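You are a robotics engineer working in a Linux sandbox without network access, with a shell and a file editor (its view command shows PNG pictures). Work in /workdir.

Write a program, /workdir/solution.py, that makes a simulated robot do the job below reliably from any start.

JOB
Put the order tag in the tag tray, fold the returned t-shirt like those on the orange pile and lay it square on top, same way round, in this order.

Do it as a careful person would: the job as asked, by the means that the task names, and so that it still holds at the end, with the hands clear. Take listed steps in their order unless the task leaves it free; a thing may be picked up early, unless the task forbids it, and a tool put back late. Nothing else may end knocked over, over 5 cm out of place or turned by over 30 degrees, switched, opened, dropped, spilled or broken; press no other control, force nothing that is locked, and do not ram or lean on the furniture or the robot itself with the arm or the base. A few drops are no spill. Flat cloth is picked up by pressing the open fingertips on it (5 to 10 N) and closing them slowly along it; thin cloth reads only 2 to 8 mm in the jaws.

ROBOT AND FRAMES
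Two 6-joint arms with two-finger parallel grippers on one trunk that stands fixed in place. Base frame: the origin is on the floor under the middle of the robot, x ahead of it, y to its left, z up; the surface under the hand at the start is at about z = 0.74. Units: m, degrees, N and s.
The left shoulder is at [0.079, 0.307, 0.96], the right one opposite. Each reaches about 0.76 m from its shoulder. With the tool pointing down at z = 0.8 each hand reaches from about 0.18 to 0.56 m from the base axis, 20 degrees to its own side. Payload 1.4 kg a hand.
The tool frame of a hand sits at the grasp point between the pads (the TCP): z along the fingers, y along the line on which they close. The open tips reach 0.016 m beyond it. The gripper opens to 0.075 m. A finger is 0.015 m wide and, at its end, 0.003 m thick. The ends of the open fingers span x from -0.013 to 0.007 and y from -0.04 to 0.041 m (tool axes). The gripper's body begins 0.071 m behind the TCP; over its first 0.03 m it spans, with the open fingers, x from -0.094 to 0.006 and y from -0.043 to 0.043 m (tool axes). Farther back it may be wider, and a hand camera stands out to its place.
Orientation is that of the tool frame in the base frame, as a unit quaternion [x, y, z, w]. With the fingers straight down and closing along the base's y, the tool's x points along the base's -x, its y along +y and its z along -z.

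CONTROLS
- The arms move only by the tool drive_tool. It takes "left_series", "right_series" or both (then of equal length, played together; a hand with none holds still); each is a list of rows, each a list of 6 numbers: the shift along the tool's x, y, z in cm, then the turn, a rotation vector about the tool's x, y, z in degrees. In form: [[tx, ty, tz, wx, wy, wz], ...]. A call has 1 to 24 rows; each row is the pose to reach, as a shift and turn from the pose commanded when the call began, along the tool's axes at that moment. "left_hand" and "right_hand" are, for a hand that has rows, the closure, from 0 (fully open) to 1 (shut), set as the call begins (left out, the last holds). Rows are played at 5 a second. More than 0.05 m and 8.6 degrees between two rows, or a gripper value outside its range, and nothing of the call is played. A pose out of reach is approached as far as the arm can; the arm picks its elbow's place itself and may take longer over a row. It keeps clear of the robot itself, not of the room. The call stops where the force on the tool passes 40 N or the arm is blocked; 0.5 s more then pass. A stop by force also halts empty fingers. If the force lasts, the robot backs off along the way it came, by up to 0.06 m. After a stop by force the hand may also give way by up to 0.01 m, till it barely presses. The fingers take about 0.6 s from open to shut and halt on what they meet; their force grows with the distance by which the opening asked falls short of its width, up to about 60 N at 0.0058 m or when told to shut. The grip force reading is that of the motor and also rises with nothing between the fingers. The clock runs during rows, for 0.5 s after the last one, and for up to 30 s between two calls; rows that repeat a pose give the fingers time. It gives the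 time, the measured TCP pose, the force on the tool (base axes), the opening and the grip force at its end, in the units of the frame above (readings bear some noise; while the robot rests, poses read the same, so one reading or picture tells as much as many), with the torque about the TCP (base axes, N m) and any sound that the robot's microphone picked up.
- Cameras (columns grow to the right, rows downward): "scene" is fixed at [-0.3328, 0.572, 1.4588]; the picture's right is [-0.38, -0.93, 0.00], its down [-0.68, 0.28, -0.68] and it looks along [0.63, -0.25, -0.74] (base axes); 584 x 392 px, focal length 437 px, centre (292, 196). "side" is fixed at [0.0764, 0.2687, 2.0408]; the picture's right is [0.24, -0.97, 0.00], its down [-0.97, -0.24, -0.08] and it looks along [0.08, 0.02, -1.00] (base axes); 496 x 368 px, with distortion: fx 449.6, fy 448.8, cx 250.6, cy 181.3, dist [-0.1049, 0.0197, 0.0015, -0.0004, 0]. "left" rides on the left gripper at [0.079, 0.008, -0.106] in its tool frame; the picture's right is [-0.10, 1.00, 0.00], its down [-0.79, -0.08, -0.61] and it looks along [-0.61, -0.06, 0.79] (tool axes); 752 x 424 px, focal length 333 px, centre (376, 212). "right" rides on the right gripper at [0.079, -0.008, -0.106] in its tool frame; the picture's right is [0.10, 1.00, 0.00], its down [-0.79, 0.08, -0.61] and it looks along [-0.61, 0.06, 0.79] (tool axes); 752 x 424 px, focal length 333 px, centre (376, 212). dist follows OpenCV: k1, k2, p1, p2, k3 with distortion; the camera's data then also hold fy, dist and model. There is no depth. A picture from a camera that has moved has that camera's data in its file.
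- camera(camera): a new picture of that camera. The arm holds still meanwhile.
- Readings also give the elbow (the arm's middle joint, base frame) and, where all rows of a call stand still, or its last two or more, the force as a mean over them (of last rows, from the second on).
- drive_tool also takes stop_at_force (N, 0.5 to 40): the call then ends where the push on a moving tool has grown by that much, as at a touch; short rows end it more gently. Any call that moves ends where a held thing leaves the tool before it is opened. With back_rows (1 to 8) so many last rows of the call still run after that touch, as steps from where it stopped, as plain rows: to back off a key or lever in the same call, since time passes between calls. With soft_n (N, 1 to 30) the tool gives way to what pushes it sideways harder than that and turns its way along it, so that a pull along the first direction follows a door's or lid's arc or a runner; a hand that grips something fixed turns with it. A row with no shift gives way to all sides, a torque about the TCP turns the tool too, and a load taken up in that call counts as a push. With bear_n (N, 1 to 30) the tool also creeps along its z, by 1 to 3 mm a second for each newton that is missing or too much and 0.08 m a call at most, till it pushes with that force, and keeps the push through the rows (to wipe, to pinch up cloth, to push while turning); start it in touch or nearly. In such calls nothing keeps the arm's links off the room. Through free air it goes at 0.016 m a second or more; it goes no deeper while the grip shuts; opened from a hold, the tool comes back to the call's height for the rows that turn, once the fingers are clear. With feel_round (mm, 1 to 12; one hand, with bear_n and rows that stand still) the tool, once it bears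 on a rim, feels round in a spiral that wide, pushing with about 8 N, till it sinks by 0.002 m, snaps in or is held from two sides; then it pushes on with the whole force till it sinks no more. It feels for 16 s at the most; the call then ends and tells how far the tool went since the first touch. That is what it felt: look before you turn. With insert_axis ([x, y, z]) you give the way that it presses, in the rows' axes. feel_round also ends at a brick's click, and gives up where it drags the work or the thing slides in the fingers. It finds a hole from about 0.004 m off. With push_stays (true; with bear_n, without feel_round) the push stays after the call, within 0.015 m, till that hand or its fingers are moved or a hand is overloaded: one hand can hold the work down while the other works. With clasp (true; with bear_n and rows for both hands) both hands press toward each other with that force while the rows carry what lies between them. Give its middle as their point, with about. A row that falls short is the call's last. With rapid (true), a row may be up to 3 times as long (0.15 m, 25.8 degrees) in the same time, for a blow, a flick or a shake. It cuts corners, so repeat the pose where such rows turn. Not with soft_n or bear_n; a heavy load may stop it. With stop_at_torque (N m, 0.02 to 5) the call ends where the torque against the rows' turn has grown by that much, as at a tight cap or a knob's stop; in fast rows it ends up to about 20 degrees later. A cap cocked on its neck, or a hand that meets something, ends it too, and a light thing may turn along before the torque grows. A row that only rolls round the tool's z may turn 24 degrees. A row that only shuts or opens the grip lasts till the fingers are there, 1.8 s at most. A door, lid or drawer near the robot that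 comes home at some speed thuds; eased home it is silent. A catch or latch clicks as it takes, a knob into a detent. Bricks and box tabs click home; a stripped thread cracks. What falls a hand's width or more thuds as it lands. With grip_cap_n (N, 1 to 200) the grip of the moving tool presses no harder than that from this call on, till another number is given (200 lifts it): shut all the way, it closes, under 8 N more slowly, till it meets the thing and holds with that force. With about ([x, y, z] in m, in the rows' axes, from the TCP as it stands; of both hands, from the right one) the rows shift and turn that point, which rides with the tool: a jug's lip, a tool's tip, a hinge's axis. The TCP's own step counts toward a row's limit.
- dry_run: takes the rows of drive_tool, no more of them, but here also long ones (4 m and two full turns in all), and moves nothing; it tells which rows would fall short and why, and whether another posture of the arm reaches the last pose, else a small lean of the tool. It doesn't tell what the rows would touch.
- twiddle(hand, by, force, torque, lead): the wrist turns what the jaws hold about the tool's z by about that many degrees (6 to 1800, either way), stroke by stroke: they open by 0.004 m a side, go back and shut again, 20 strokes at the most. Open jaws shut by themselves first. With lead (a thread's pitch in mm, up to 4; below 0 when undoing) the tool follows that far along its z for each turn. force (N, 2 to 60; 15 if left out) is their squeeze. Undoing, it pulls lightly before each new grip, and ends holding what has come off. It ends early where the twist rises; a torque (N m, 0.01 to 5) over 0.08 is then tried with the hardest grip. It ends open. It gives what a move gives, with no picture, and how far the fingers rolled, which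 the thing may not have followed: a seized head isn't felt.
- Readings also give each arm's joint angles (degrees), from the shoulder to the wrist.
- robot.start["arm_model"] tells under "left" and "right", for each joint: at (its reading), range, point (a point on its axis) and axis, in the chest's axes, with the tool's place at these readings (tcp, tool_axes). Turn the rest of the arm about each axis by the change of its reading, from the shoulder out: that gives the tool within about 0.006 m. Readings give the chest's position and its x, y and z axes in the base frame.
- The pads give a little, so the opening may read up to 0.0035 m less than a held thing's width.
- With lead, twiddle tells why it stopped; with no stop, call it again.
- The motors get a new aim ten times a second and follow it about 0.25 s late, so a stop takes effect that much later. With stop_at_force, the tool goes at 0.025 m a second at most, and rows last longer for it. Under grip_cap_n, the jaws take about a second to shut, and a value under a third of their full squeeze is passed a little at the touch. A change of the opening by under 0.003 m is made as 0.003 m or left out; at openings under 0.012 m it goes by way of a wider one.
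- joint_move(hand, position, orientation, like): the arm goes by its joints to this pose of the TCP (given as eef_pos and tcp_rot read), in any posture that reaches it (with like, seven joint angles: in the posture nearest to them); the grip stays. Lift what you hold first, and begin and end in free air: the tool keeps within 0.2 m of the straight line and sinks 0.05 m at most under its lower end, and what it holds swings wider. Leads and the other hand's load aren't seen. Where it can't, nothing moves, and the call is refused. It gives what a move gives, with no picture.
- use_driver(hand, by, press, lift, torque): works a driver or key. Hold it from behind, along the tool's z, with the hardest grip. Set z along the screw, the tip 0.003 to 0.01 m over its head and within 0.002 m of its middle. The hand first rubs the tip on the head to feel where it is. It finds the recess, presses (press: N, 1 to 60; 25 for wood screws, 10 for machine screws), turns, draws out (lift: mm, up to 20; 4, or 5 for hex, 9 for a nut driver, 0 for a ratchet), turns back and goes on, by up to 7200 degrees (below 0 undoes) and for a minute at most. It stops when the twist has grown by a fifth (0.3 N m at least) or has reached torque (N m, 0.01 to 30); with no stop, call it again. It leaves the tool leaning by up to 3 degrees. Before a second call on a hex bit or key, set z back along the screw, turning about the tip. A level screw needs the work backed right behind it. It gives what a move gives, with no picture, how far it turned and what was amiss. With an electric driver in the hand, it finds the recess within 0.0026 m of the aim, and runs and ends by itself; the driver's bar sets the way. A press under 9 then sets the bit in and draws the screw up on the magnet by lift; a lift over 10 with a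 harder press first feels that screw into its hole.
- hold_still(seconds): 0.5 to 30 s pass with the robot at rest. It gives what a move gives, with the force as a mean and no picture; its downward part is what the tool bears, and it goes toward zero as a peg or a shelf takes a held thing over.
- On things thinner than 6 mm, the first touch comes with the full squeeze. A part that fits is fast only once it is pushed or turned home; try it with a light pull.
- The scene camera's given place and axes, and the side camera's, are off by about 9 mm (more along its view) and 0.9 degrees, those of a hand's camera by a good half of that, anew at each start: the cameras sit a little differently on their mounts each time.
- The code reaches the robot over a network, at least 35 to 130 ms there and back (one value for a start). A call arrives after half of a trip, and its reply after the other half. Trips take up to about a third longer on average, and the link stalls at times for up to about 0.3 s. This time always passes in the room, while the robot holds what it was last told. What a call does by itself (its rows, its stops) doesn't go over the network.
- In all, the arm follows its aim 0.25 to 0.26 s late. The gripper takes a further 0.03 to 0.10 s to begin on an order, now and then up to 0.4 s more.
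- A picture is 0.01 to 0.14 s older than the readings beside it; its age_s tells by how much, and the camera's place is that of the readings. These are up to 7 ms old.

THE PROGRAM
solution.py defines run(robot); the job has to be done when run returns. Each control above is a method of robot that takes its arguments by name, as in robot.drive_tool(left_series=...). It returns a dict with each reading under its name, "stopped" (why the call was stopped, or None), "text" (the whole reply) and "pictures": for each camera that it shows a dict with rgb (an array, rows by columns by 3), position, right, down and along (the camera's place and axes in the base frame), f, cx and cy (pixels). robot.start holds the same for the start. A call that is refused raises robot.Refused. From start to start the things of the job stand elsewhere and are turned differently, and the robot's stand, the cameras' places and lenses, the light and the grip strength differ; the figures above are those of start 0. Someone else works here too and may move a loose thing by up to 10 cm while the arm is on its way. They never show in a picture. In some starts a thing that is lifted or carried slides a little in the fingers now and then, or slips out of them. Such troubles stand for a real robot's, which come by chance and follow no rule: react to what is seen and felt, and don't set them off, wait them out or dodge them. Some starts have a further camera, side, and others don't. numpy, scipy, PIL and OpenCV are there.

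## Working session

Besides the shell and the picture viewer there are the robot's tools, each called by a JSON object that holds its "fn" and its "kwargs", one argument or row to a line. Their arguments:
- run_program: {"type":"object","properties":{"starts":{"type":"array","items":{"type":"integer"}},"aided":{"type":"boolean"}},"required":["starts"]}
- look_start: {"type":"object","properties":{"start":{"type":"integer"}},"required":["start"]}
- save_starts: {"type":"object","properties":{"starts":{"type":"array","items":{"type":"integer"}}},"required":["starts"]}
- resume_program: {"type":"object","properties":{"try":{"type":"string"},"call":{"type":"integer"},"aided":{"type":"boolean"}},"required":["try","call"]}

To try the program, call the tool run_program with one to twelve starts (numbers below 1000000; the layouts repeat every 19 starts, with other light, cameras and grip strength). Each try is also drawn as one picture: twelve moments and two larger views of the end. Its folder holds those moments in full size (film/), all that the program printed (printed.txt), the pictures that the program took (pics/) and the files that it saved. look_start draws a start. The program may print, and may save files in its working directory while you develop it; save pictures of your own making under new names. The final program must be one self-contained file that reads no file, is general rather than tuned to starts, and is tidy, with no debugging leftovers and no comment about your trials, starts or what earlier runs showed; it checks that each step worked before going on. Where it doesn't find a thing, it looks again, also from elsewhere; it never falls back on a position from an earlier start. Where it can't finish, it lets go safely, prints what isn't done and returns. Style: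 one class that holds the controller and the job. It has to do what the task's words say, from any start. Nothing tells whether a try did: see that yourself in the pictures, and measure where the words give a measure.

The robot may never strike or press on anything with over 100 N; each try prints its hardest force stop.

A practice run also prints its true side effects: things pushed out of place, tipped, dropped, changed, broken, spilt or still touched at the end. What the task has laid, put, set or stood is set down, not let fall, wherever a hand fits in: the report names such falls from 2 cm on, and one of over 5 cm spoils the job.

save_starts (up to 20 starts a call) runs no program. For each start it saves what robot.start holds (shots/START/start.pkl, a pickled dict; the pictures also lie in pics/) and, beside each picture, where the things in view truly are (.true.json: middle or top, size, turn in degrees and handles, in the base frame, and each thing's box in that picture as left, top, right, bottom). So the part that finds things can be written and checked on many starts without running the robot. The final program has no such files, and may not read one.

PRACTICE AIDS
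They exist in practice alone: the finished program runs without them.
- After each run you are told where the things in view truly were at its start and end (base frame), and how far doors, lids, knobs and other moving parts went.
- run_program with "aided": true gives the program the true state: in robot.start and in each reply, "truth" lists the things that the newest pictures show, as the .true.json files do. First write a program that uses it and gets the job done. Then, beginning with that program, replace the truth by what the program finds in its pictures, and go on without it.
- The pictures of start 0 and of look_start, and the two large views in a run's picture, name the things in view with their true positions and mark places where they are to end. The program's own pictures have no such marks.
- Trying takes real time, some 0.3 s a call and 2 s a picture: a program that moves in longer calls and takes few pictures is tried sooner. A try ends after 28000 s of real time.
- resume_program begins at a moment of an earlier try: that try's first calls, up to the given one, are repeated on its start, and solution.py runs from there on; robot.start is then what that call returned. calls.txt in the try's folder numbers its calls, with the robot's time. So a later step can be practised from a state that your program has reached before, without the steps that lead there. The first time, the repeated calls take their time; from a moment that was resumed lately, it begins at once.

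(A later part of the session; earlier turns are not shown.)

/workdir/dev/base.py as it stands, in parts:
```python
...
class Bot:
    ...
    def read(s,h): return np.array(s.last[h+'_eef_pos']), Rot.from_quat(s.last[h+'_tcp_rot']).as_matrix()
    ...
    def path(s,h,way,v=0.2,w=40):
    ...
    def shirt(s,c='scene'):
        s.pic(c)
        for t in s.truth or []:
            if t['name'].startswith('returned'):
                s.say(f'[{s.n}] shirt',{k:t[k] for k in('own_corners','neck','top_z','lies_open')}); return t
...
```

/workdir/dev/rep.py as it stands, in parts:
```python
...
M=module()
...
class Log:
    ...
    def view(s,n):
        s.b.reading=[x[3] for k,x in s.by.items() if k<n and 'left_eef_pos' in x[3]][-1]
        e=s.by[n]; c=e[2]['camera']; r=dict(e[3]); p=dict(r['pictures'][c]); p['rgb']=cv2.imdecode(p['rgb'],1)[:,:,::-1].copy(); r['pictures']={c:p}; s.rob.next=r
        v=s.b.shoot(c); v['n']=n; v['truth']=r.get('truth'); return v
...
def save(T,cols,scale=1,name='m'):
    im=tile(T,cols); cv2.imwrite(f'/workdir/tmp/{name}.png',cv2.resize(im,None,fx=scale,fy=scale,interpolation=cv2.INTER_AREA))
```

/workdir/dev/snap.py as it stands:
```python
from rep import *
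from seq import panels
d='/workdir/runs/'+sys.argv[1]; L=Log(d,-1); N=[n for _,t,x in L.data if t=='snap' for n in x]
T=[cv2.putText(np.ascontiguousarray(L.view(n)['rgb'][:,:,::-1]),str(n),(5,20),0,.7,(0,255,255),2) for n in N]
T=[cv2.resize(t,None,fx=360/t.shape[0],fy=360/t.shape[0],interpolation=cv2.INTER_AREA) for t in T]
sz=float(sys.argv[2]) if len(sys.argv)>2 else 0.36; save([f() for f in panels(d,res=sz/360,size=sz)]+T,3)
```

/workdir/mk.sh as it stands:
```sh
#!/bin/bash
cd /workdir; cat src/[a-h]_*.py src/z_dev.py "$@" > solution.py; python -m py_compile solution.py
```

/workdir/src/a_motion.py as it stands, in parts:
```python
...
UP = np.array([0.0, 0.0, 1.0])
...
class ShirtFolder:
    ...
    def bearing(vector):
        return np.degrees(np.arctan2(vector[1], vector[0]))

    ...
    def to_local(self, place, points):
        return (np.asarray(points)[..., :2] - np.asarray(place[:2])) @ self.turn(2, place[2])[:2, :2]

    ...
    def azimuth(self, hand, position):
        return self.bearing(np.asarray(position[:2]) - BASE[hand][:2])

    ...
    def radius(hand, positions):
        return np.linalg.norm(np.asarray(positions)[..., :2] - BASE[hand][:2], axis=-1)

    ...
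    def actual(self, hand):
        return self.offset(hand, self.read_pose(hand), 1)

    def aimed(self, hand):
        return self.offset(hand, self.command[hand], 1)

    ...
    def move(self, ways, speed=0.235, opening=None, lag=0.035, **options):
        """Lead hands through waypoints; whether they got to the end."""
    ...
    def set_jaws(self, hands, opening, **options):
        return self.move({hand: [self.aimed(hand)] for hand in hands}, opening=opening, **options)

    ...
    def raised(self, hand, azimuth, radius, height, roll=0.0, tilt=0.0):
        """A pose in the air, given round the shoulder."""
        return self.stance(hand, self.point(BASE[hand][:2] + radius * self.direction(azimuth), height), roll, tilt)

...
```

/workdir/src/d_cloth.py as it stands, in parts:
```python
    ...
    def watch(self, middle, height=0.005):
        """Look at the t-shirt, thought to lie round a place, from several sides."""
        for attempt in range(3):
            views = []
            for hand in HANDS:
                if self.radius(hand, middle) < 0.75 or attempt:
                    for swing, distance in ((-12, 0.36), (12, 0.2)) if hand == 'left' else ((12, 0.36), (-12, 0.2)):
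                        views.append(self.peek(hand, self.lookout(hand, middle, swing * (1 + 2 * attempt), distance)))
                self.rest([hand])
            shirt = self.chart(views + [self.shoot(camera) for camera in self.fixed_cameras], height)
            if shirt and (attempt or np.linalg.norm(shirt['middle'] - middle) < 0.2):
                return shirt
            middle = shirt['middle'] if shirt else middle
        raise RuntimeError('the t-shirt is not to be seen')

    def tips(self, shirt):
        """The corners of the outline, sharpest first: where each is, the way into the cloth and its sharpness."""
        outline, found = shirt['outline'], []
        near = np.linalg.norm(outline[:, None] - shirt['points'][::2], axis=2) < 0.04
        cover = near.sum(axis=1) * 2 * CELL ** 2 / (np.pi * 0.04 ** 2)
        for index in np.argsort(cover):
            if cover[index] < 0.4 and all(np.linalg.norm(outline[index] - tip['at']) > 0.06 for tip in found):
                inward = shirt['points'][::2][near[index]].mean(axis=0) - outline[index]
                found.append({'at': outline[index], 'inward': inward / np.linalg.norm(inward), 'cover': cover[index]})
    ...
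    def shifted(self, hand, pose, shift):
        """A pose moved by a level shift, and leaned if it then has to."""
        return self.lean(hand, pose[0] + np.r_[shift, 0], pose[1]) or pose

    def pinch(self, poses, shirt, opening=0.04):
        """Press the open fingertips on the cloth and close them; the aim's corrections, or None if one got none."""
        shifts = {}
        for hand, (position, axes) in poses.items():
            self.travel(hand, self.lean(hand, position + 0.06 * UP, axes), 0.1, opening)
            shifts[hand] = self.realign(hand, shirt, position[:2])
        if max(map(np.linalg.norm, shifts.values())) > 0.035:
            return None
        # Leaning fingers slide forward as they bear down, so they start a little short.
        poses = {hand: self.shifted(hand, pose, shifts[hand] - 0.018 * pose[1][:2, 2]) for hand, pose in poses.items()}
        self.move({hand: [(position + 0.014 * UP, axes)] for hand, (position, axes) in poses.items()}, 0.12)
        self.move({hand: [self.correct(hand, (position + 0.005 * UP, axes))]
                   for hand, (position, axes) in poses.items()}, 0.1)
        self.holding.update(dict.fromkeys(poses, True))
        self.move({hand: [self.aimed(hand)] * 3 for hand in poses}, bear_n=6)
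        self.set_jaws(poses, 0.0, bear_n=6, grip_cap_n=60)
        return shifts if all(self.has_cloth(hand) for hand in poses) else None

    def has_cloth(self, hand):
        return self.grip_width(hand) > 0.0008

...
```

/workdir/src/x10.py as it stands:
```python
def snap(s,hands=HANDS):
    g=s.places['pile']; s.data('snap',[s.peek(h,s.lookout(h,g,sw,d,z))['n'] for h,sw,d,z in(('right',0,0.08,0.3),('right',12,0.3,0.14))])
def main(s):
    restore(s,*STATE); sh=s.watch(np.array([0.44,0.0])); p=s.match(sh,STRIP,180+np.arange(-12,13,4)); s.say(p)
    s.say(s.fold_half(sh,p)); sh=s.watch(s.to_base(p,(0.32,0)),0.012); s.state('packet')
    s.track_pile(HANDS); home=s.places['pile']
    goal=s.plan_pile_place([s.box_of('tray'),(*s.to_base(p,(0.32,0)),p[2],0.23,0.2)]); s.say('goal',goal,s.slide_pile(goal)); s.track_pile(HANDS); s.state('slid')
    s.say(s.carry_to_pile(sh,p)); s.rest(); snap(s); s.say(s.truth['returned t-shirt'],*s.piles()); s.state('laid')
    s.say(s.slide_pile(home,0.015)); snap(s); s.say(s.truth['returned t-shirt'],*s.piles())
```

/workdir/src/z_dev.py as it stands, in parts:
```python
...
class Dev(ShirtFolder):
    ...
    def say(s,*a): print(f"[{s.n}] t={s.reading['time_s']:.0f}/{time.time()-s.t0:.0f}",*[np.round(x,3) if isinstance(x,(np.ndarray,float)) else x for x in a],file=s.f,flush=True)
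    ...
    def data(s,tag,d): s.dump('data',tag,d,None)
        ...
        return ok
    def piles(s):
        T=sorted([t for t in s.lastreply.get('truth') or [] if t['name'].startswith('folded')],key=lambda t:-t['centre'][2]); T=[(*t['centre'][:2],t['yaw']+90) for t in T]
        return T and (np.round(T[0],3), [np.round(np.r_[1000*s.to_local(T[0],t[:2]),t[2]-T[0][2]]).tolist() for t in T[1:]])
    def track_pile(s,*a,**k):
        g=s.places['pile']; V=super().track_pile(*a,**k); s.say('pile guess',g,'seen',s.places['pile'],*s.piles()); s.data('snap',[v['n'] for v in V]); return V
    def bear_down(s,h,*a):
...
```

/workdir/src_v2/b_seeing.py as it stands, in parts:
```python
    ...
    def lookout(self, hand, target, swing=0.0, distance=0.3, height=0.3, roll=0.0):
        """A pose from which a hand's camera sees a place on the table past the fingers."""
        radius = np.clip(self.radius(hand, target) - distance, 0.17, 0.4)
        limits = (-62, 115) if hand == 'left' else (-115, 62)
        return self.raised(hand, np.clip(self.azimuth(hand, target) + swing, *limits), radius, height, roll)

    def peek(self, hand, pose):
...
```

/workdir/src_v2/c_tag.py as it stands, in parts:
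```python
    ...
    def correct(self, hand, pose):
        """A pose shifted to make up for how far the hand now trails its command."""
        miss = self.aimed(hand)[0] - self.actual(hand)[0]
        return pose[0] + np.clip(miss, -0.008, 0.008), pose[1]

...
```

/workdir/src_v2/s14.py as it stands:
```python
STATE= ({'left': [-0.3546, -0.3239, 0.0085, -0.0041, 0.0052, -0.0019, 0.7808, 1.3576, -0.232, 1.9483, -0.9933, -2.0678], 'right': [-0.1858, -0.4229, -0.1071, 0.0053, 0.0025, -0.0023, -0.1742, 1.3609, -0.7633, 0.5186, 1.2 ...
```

View /workdir/tmp/m.png

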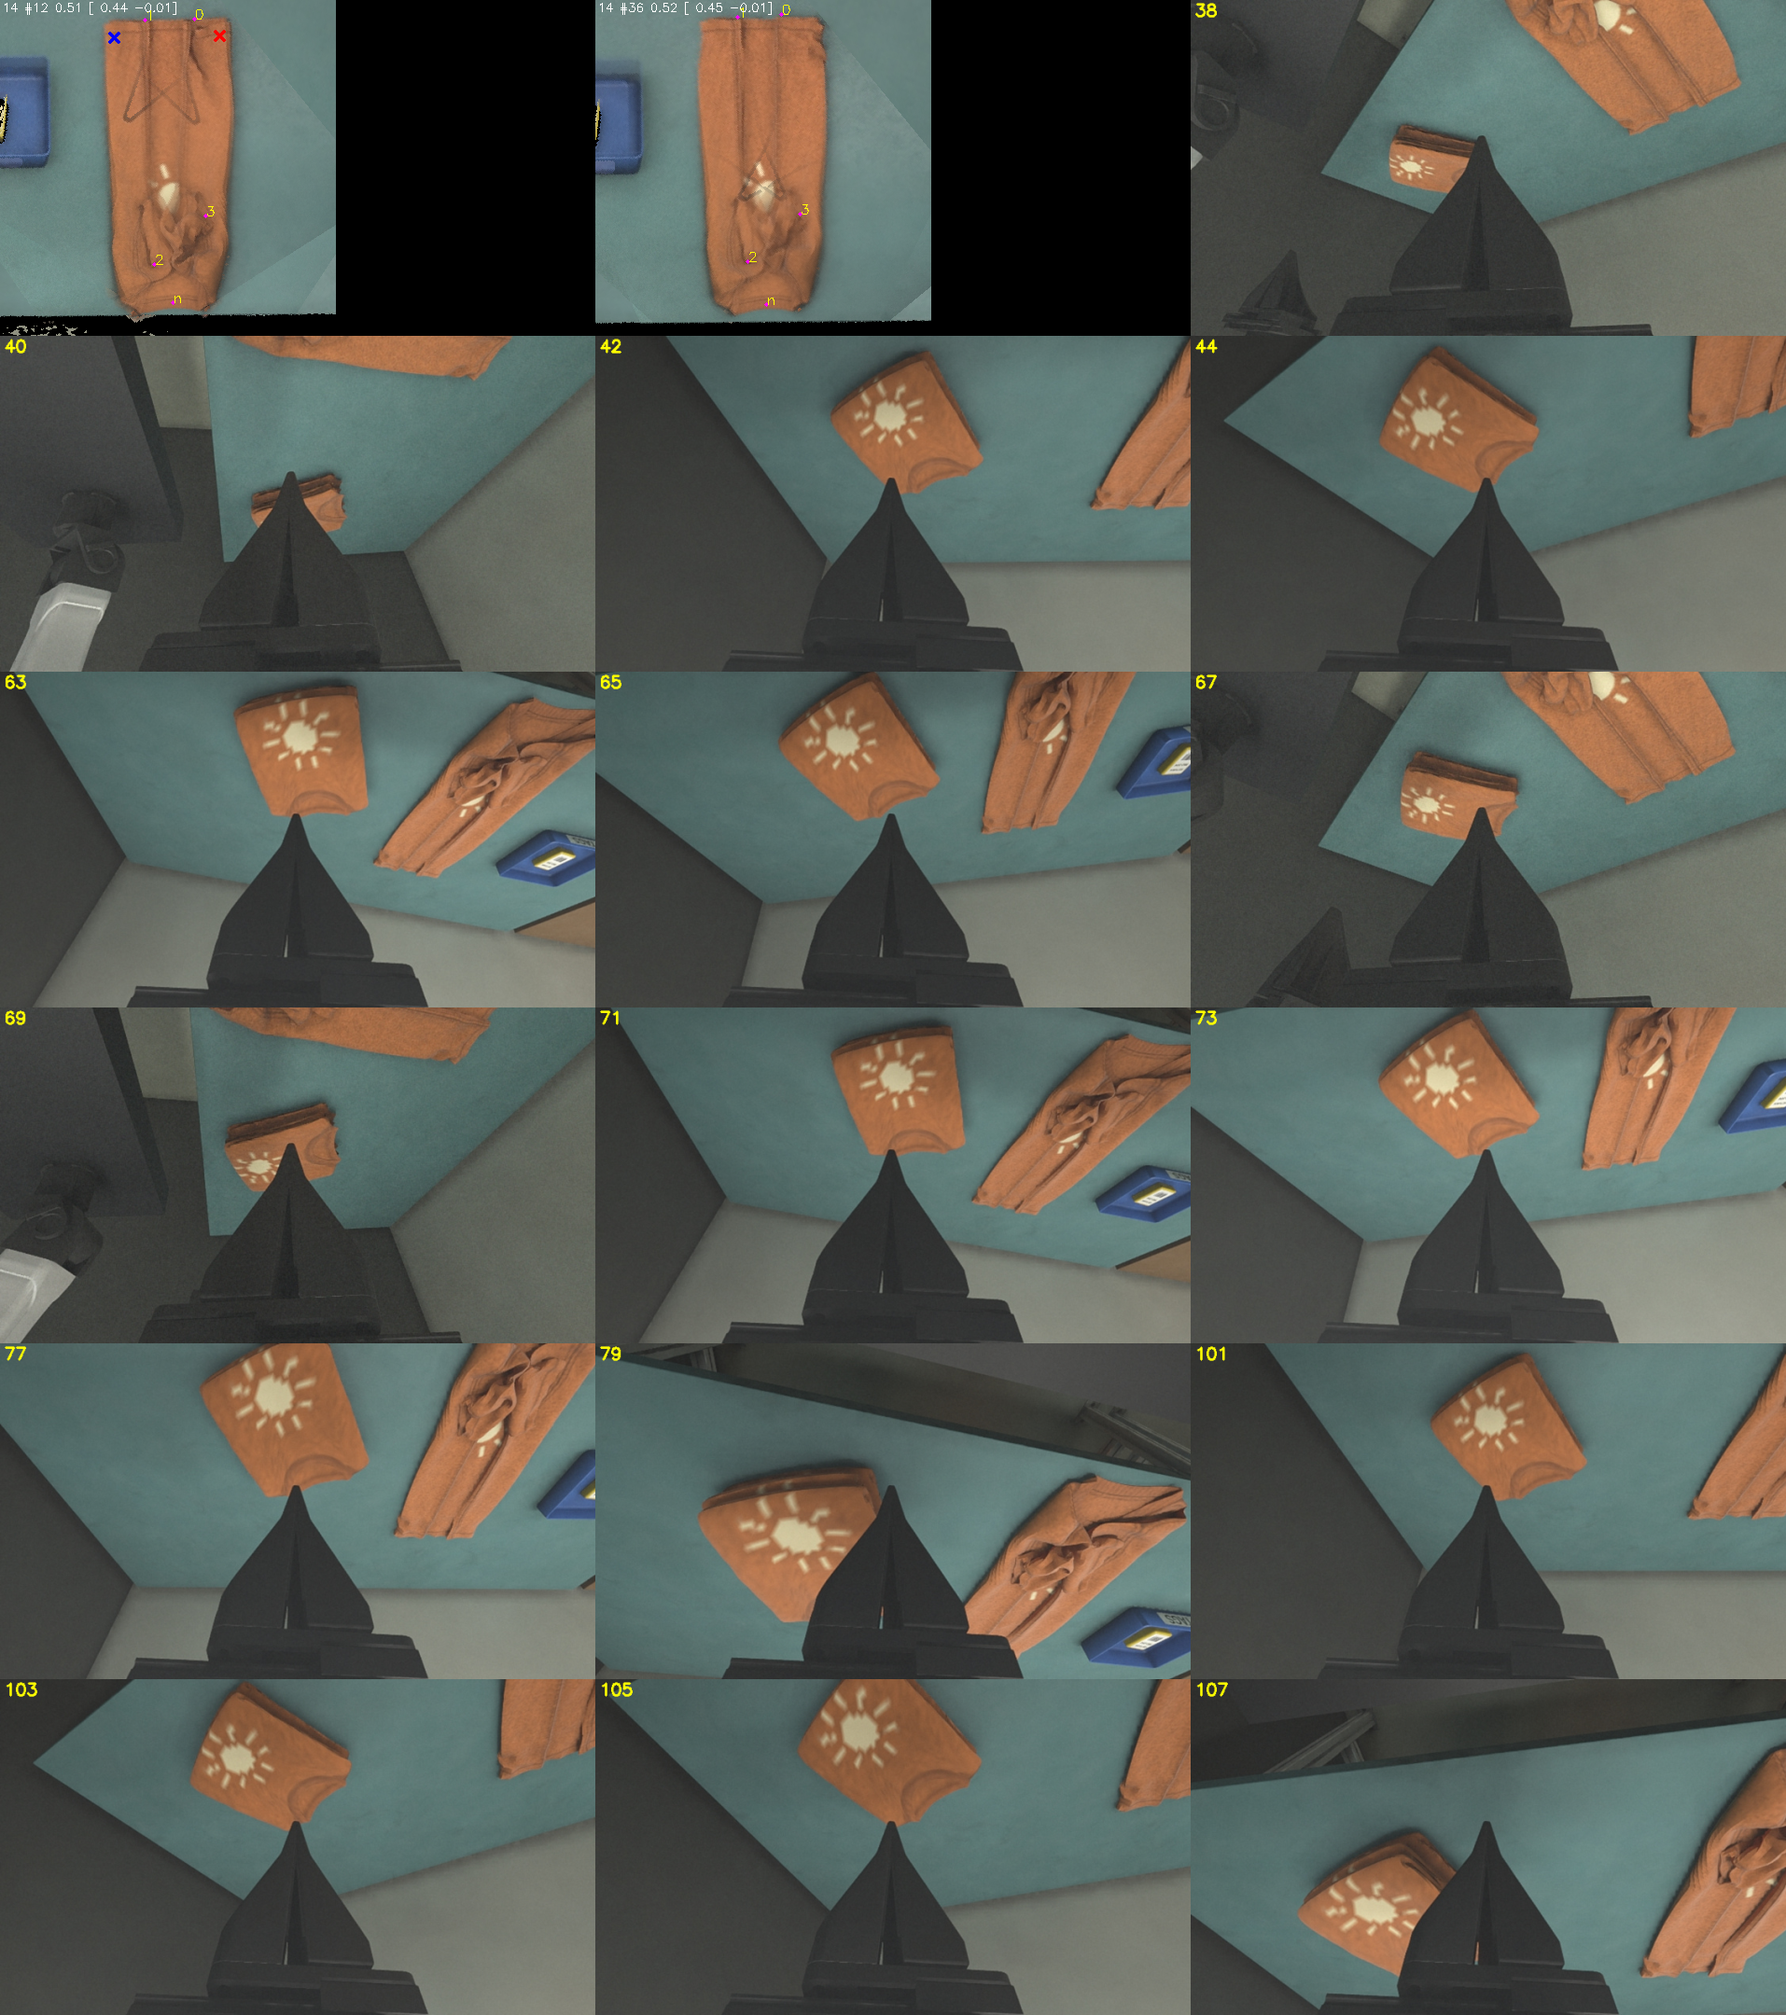

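```bash
cd /workdir/dev && python - <<'E'
from rep import *
for r in ('022_start14','023_start14','029_start14'):
    L=Log('/workdir/runs/'+r,-1); b=L.b
    for n,e in L.by.items():
        if e[1]=='drive_tool' and e[2].get('bear_n') and e[2].get('grip_cap_n'):
            for h in M.HANDS:
                if h+'_series' in e[2]:
                    R=[L.by[k][3] for k in(n-2,n-1,n,n+1) if k in L.by]; o=[]
                    for x in R:
                        b.reading=x; p,A=b.actual(h); tip=p+0.015*A[:,2]; F=np.array(x[h+'_wrist_force']); o.append(f"z{1000*(tip[2]-.74):5.1f} Fz{F[2]:5.1f} Fa{-F@A[:,2]:5.1f}")
                    b.reading=R[2]; A=b.actual(h)[1]
                    print(r[:3],n,h[0],'tilt',round(np.degrees(np.arccos(-A[2,2]))),'ylean',round(np.degrees(np.arcsin(A[2,1])),1),' | '.join(o[:3]),'op',R[1][h+'_grip_width'],'w',R[2][h+'_grip_width'],R[3][h+'_grip_width'],'dt',round(R[2]['time_s']-R[1]['time_s'],1))
E
```

```text
022 20 l tilt 20 ylean -0.4 z  5.7 Fz  1.0 Fa  0.4 | z -1.4 Fz  0.7 Fa  1.0 | z -3.5 Fz  7.5 Fa  8.5 op 0.04 w 0.0022 0.0022 dt 5.7
022 20 r tilt 5 ylean 1.5 z  5.1 Fz  1.3 Fa  1.3 | z -2.8 Fz  0.6 Fa  0.6 | z -4.7 Fz  5.3 Fa  5.2 op 0.04 w 0.0032 0.0032 dt 5.7
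022 52 l tilt 37 ylean 0.1 z  7.2 Fz  2.6 Fa  4.3 | z  5.3 Fz  4.9 Fa  6.5 | z  4.2 Fz  6.4 Fa  7.2 op 0.0281 w 0.0 0.0198 dt 2.4
022 52 r tilt 37 ylean 0.1 z  5.3 Fz  1.8 Fa  2.8 | z  0.3 Fz  1.1 Fa  3.1 | z -2.2 Fz  5.0 Fa  7.3 op 0.0281 w 0.0029 0.0198 dt 2.4
022 76 l tilt 37 ylean -0.1 z  7.3 Fz  1.8 Fa  2.4 | z  5.6 Fz  4.9 Fa  6.7 | z  4.4 Fz  6.0 Fa  7.7 op 0.0281 w 0.0014 0.0014 dt 2.0
022 76 r tilt 37 ylean 0.3 z  5.3 Fz  0.8 Fa  2.6 | z -0.0 Fz  1.6 Fa  3.2 | z -2.5 Fz  5.4 Fa  8.0 op 0.0281 w 0.0032 0.0032 dt 2.0
022 103 l tilt 29 ylean -0.2 z  5.0 Fz  0.0 Fa -0.4 | z -1.1 Fz  0.4 Fa  2.4 | z -2.9 Fz  2.3 Fa  6.1 op 0.0281 w 0.0022 0.0022 dt 2.3
022 103 r tilt 38 ylean 0.5 z  5.9 Fz  2.9 Fa  4.1 | z  4.9 Fz  6.4 Fa  7.7 | z  6.1 Fz 13.3 Fa  9.5 op 0.0281 w 0.0029 0.0025 dt 2.3
022 129 l tilt 37 ylean -0.1 z  5.2 Fz  0.5 Fa -0.7 | z  0.1 Fz  1.1 Fa  4.0 | z -1.5 Fz  7.0 Fa  9.3 op 0.0349 w 0.0029 0.0025 dt 3.4
022 129 r tilt 37 ylean 0.2 z  4.8 Fz  0.8 Fa  2.5 | z  0.1 Fz  2.6 Fa  4.4 | z -1.5 Fz  6.4 Fa  8.3 op 0.0349 w 0.0018 0.0018 dt 3.4
023 20 l tilt 38 ylean -0.7 z  4.3 Fz  0.3 Fa  0.1 | z -1.2 Fz  0.1 Fa  1.9 | z -4.4 Fz  8.7 Fa  9.0 op 0.04 w 0.0022 0.0022 dt 5.6
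023 20 r tilt 37 ylean 1.1 z  4.3 Fz  0.8 Fa  0.2 | z -0.9 Fz  1.7 Fa  3.7 | z -2.9 Fz  8.0 Fa  7.1 op 0.04 w 0.0043 0.0043 dt 5.6
029 22 l tilt 37 ylean -0.0 z  3.3 Fz -0.6 Fa -1.5 | z  0.1 Fz  1.5 Fa  2.1 | z -3.5 Fz  5.7 Fa  6.7 op 0.0349 w 0.0 0.0198 dt 3.0
029 22 r tilt 37 ylean -0.2 z  6.7 Fz  0.1 Fa  1.2 | z  1.4 Fz  1.4 Fa  3.9 | z -1.0 Fz  6.0 Fa  7.9 op 0.0349 w 0.0022 0.0202 dt 3.0
```

```bash
cd /workdir && python - <<'E'
import sys; sys.path.insert(0,'dev'); from sub import sub
s=open('src/d_cloth.py').read()
a=s.index("        # Leaning fingers slide forward"); b=s.index("    def has_cloth")
s=s[:a]+'''        for attempt in range(3):
            aims = {}
            for hand, (position, axes) in poses.items():
                inward = shirt['middle'] - position[:2]
                # Leaning fingers slide forward as they bear down, so they start a little short.
                aims[hand] = self.shifted(hand, (position, axes), shifts[hand] - 0.018 * axes[:2, 2]
                                          + 0.005 * attempt * inward / np.linalg.norm(inward))
            self.move({hand: [(position + 0.014 * UP, axes)] for hand, (position, axes) in aims.items()}, 0.12)
            self.move({hand: [self.correct(hand, (position + 0.005 * UP, axes))]
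                       for hand, (position, axes) in aims.items()}, 0.1)
            self.holding.update(dict.fromkeys(aims, True))
            self.move({hand: [self.aimed(hand)] * 3 for hand in aims}, bear_n=6 + attempt)
            self.set_jaws(aims, 0.0, bear_n=6 + attempt, grip_cap_n=60)
            poses = {hand: pose for hand, pose in poses.items() if not self.has_cloth(hand)}
            if not poses:
                return shifts
            self.move({hand: [(aims[hand][0] + 0.025 * UP, aims[hand][1])] for hand in poses}, 0.12)
            self.set_jaws(poses, opening + 0.008 * (attempt + 1))
        return None

'''+s[b:]
open('src/d_cloth.py','w').write(s)
sub('b_seeing.py',"""        limits = (-62, 115) if hand == 'left' else (-115, 62)
        return self.raised(hand, np.clip(self.azimuth(hand, target) + swing, *limits), radius, height, roll)""",
"""        limits = (-62, 115) if hand == 'left' else (-115, 62)
        tilt = self.bearing((height, self.radius(hand, target) - radius)) - self.bearing((height, distance))
        return self.raised(hand, np.clip(self.azimuth(hand, target) + swing, *limits), radius, height, roll, max(tilt, 0))""")
sub('z_dev.py',"; s.data('snap',[v['n'] for v in V]); return V","; return V")
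sub('z_dev.py',"    def piles(s):","""    def set_jaws(s,hands,opening,**k):
        r=super().set_jaws(hands,opening,**k)
        if 'bear_n' in k and not all(map(s.has_cloth,hands)): s.say('EMPTY',[h for h in hands if not s.has_cloth(h)])
        return r
    def piles(s):""")
sub('x10.py',"s.say(s.truth['returned t-shirt'],*s.piles())","s.judge()",0)
sub('z_dev.py',"    def piles(s):","""    def judge(s):
        t=s.truth['returned t-shirt']; p=s.truth['folded orange t-shirt']; p=(*p['centre'][:2],p['yaw']+90); L=lambda x:np.round(1000*s.to_local(p,x)).astype(int).tolist()
        s.say('JUDGE corners',L(t['corners']),'neck',L(t['neck']),'own',L(t['own_corners']),'z',[round(1000*(c[2]-.802)) for c in t['own_corners']+[t['neck']]],'top',round(t['top_z']-.802,3))
    def piles(s):""")
E
./mk.sh src/s14.py src/x10.py
```

```text
(no output)
```

{"fn": "resume_program", "kwargs": {
  "try": "022_start14",
  "call": 284,
  "aided": true
}}

```text
start 14: the program ran to its end; ended at 653 s after 182 calls; force stops 0; side effects: rn pile was pushed out of place; picture: runs/030_start14/film.png
truly, at the start (base frame, m): order tag middle [0.307, 0.264, 0.749], turned -46.0 degrees; tray top [0.52, 0.24, 0.744], turned -90.0 degrees; returned t-shirt middle [0.52, -0.15, 0.762], its own corners (two of the hem, then the upper outer ends) [[0.465, -0.158, 0.743], [0.525, -0.146, 0.742], [0.533, -0.219, 0.741], [0.51, -0.027, 0.741]], the middle of its top edge [0.574, -0.13, 0.742], 22% lying open; tag tray middle [0.52, 0.24, 0.757], turned -90.0 degrees; folded orange t-shirt middle [0.431, -0.463, 0.792], turned -66.0 degrees; folded orange t-shirt middle [0.437, -0.473, 0.771], turned -65.0 degrees; folded orange t-shirt middle [0.44, -0.463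, 0.75], turned -68.0 degrees
truly, at the end (base frame, m): order tag middle [0.518, 0.245, 0.753], turned -96.0 degrees; tray top [0.52, 0.24, 0.744], turned -90.0 degrees; returned t-shirt middle [0.432, -0.522, 0.774], its own corners (two of the hem, then the upper outer ends) [[0.509, -0.466, 0.742], [0.469, -0.42, 0.811], [0.475, -0.503, 0.78], [0.424, -0.503, 0.77]], the middle of its top edge [0.523, -0.485, 0.75], 15% lying open; folded orange t-shirt middle [0.411, -0.374, 0.771], turned -61.0 degrees; folded orange t-shirt middle [0.414, -0.393, 0.792], turned -53.0 degrees; folded orange t-shirt middle [0.413, -0.358, 0.75], turned -65.0 degrees; ear plug box middle [0.38, 0.773, 0.783], turned -88.0 degrees
```

```bash
cd /workdir && cat runs/030_start14/trace.txt | cut -c1-260; cd dev; sed -i 's/360/280/g; s/+T,3)/+T,4)/' snap.py; OMP_NUM_THREADS=1 python snap.py 030_start14 0.5
```

```text
[12] t=432/13 shirt area 0.078 open 0.51
[12] t=432/13 [ 6.59000e-01 -6.00000e-03  1.81401e+02]
[22] t=454/54 EMPTY ['left']
[28] t=463/89 EMPTY ['left']
[34] t=471/120 pinch left [0.627 0.076] shift [-2.  2.] miss [-3. -8. -2.] tilt 36 w 0.002
[34] t=471/120 pinch right [ 0.632 -0.091] shift [-5. -5.] miss [ 5.  0. -0.] tilt 36 w 0.002
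[38] t=479/151 True
[50] t=492/165 shirt area 0.038 open 0.26
[58] t=501/172 pile guess [ 0.417 -0.462 21.03 ] seen [ 0.419 -0.463 20.827] [ 0.431 -0.463 24.   ] [[1.0, -12.0, 1.0], [8.0, -4.0, -2.0]]
[74] t=519/193 drag right [ 0.419 -0.463  0.813] [ 0.385 -0.325  0.813] tilt [0, 0, 0, 0, 0] [1, 3, 10, 16, 20, 16, 18, 19, 19, 15, 16, 16]
[78] t=523/196 pile guess [ 0.386 -0.324 20.827] seen [ 0.386 -0.33  22.445] [ 0.402 -0.33  23.   ] [[2.0, -12.0, 1.0], [8.0, -4.0, -1.0]]
[78] t=523/196 goal [ 0.385 -0.325 20.827] True
[86] t=530/202 pile guess [ 0.386 -0.33  22.445] seen [ 0.388 -0.331 21.248] [ 0.402 -0.33  23.   ] [[2.0, -12.0, 1.0], [8.0, -4.0, -1.0]]
[95] t=550/245 pinch left [0.431 0.071] shift [1. 7.] miss [-3.  7. -2.] tilt 36 w 0.001
[95] t=550/245 pinch right [ 0.44  -0.084] shift [-0. -2.] miss [-1. -0.  3.] tilt 4 w 0.005
[99] t=562/310 True
[105] t=572/318 JUDGE corners [[-122, 82], [-123, -99], [64, -118], [80, 82]] neck [81, -17] own [[62, -113], [36, 101], [21, 37], [-25, -56]] z [16, -25, 5, 9, 2] top 0.042
[121] t=590/428 drag right [ 0.388 -0.331  0.813] [ 0.419 -0.463  0.813] tilt [0, 0, 0, 0, 0] [1, 4, 10, 15, 12, 14, 16, 15, 13, 14, 9, 9]
[125] t=594/430 pile guess [ 0.421 -0.461 20.833] seen [ 0.397 -0.403 15.683] [ 0.404 -0.35  25.   ] [[2.0, -11.0, 1.0], [8.0, -4.0, -2.0]]
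[139] t=609/512 drag right [ 0.397 -0.403  0.813] [ 0.419 -0.463  0.813] tilt [0, 0, 0, 0, 0] [0, 1, 4, 12, 16, 15, 12, 7, 11, 13]
[143] t=613/515 pile guess [ 0.416 -0.46  20.822] seen [ 0.401 -0.41  16.899] [ 0.404 -0.351 25.   ] [[2.0, -11.0, 1.0], [9.0, -3.0, -2.0]]
[156] t=627/588 drag right [ 0.401 -0.41   0.813] [ 0.419 -0.463  0.813] tilt [0, 0, 0, 0, 0] [1, 2, 7, 13, 17, 15, 14, 4, 8]
[160] t=630/600 pile guess [ 0.417 -0.459 20.823] seen [  0.393  -0.393 -12.601] [ 0.404 -0.36  26.   ] [[2.0, -10.0, 1.0], [11.0, 2.0, -3.0]]
[174] t=646/672 drag right [ 0.393 -0.393  0.813] [ 0.419 -0.463  0.813] tilt [0, 0, 0, 0, 0] [1, 1, 2, 11, 16, 14, 12, 14, 10, 12]
[178] t=649/676 pile guess [ 0.421 -0.46  20.793] seen [ 0.409 -0.424 -0.421] [ 0.414 -0.393 37.   ] [[9.0, 17.0, -8.0], [20.0, 29.0, -12.0]]
[178] t=649/676 False
[182] t=653/679 JUDGE corners [[-160, -63], [-168, -120], [53, -149], [28, -55]] neck [32, -139] own [[32, -115], [28, -55], [-17, -125], [-58, -94]] z [-60, 9, -22, -32, -52] top 0.043
[182] t=653/679 end
```

View /workdir/tmp/m.png

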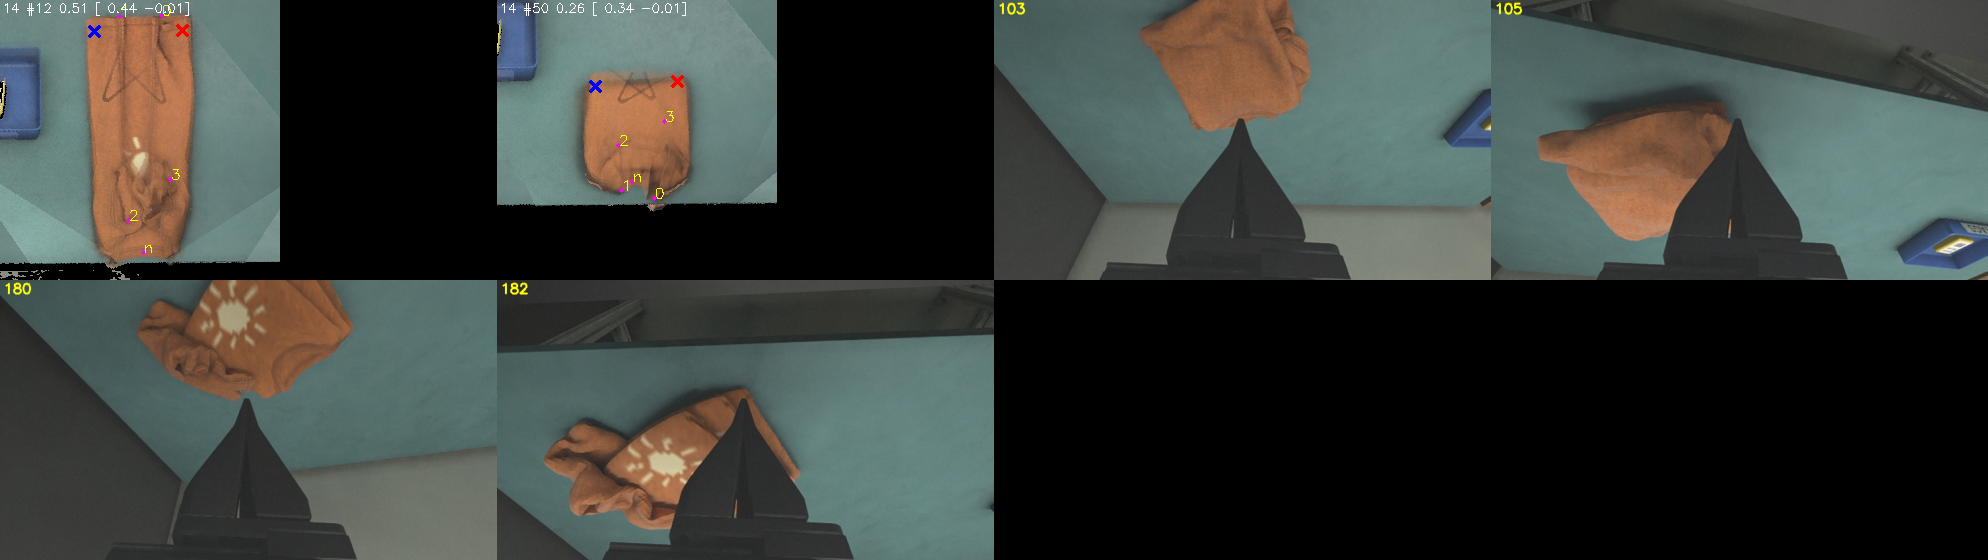

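```bash
cd /workdir/dev; OMP_NUM_THREADS=1 python - <<'E'
from rep import *
L=Log('/workdir/runs/018_start14',-1); N=[n for n in L.shots if n>=19]; print([(n,L.by[n][2]['camera']) for n in N]); T=[]
for n in N:
    v=L.view(n); t=np.ascontiguousarray(v['rgb'][:,:,::-1]); m=cv2.morphologyEx((v['labels']==3).astype('u1'),cv2.MORPH_OPEN,np.ones((7,7)))
    if m.sum()<1500: continue
    x,y,w,h=cv2.boundingRect(m); r=max(w,h)//2+15; c=(x+w//2,y+h//2); t=cv2.getRectSubPix(t,(2*r,2*r),c); t=cv2.resize(t,(330,330),interpolation=cv2.INTER_AREA)
    T.append(cv2.putText(t,str(n),(5,20),0,.6,(0,255,255),2))
    for x in v['truth']:
        if x['name'].startswith('ret') and n in(24,44): print(n,x)
save(T,6)
E
```

```text
[(19, 'right'), (21, 'right'), (23, 'scene'), (24, 'side'), (31, 'right'), (32, 'side'), (34, 'right'), (36, 'right'), (40, 'right'), (42, 'right'), (44, 'side'), (49, 'right')]
24 {'name': 'returned t-shirt', 'centre': [0.524, -0.092, 0.755], 'corners': [[0.437, -0.197, 0.772], [0.599, -0.186, 0.745], [0.645, -0.026, 0.742], [0.457, 0.013, 0.755]], 'top_z': 0.796, 'own_corners': [[0.607, -0.143, 0.746], [0.602, -0.053, 0.752], [0.527, -0.1, 0.754], [0.518, -0.104, 0.769]], 'lies_open': 0.27, 'neck': [0.634, -0.082, 0.742]}
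44 {'name': 'returned t-shirt', 'centre': [0.402, -0.462, 0.81], 'corners': [[0.305, -0.391, 0.777], [0.344, -0.584, 0.828], [0.501, -0.531, 0.822], [0.475, -0.343, 0.789]], 'top_z': 0.85, 'own_corners': [[0.502, -0.497, 0.812], [0.476, -0.384, 0.808], [0.408, -0.465, 0.813], [0.399, -0.475, 0.826]], 'lies_open': 0.28, 'neck': [0.503, -0.415, 0.804]}
```

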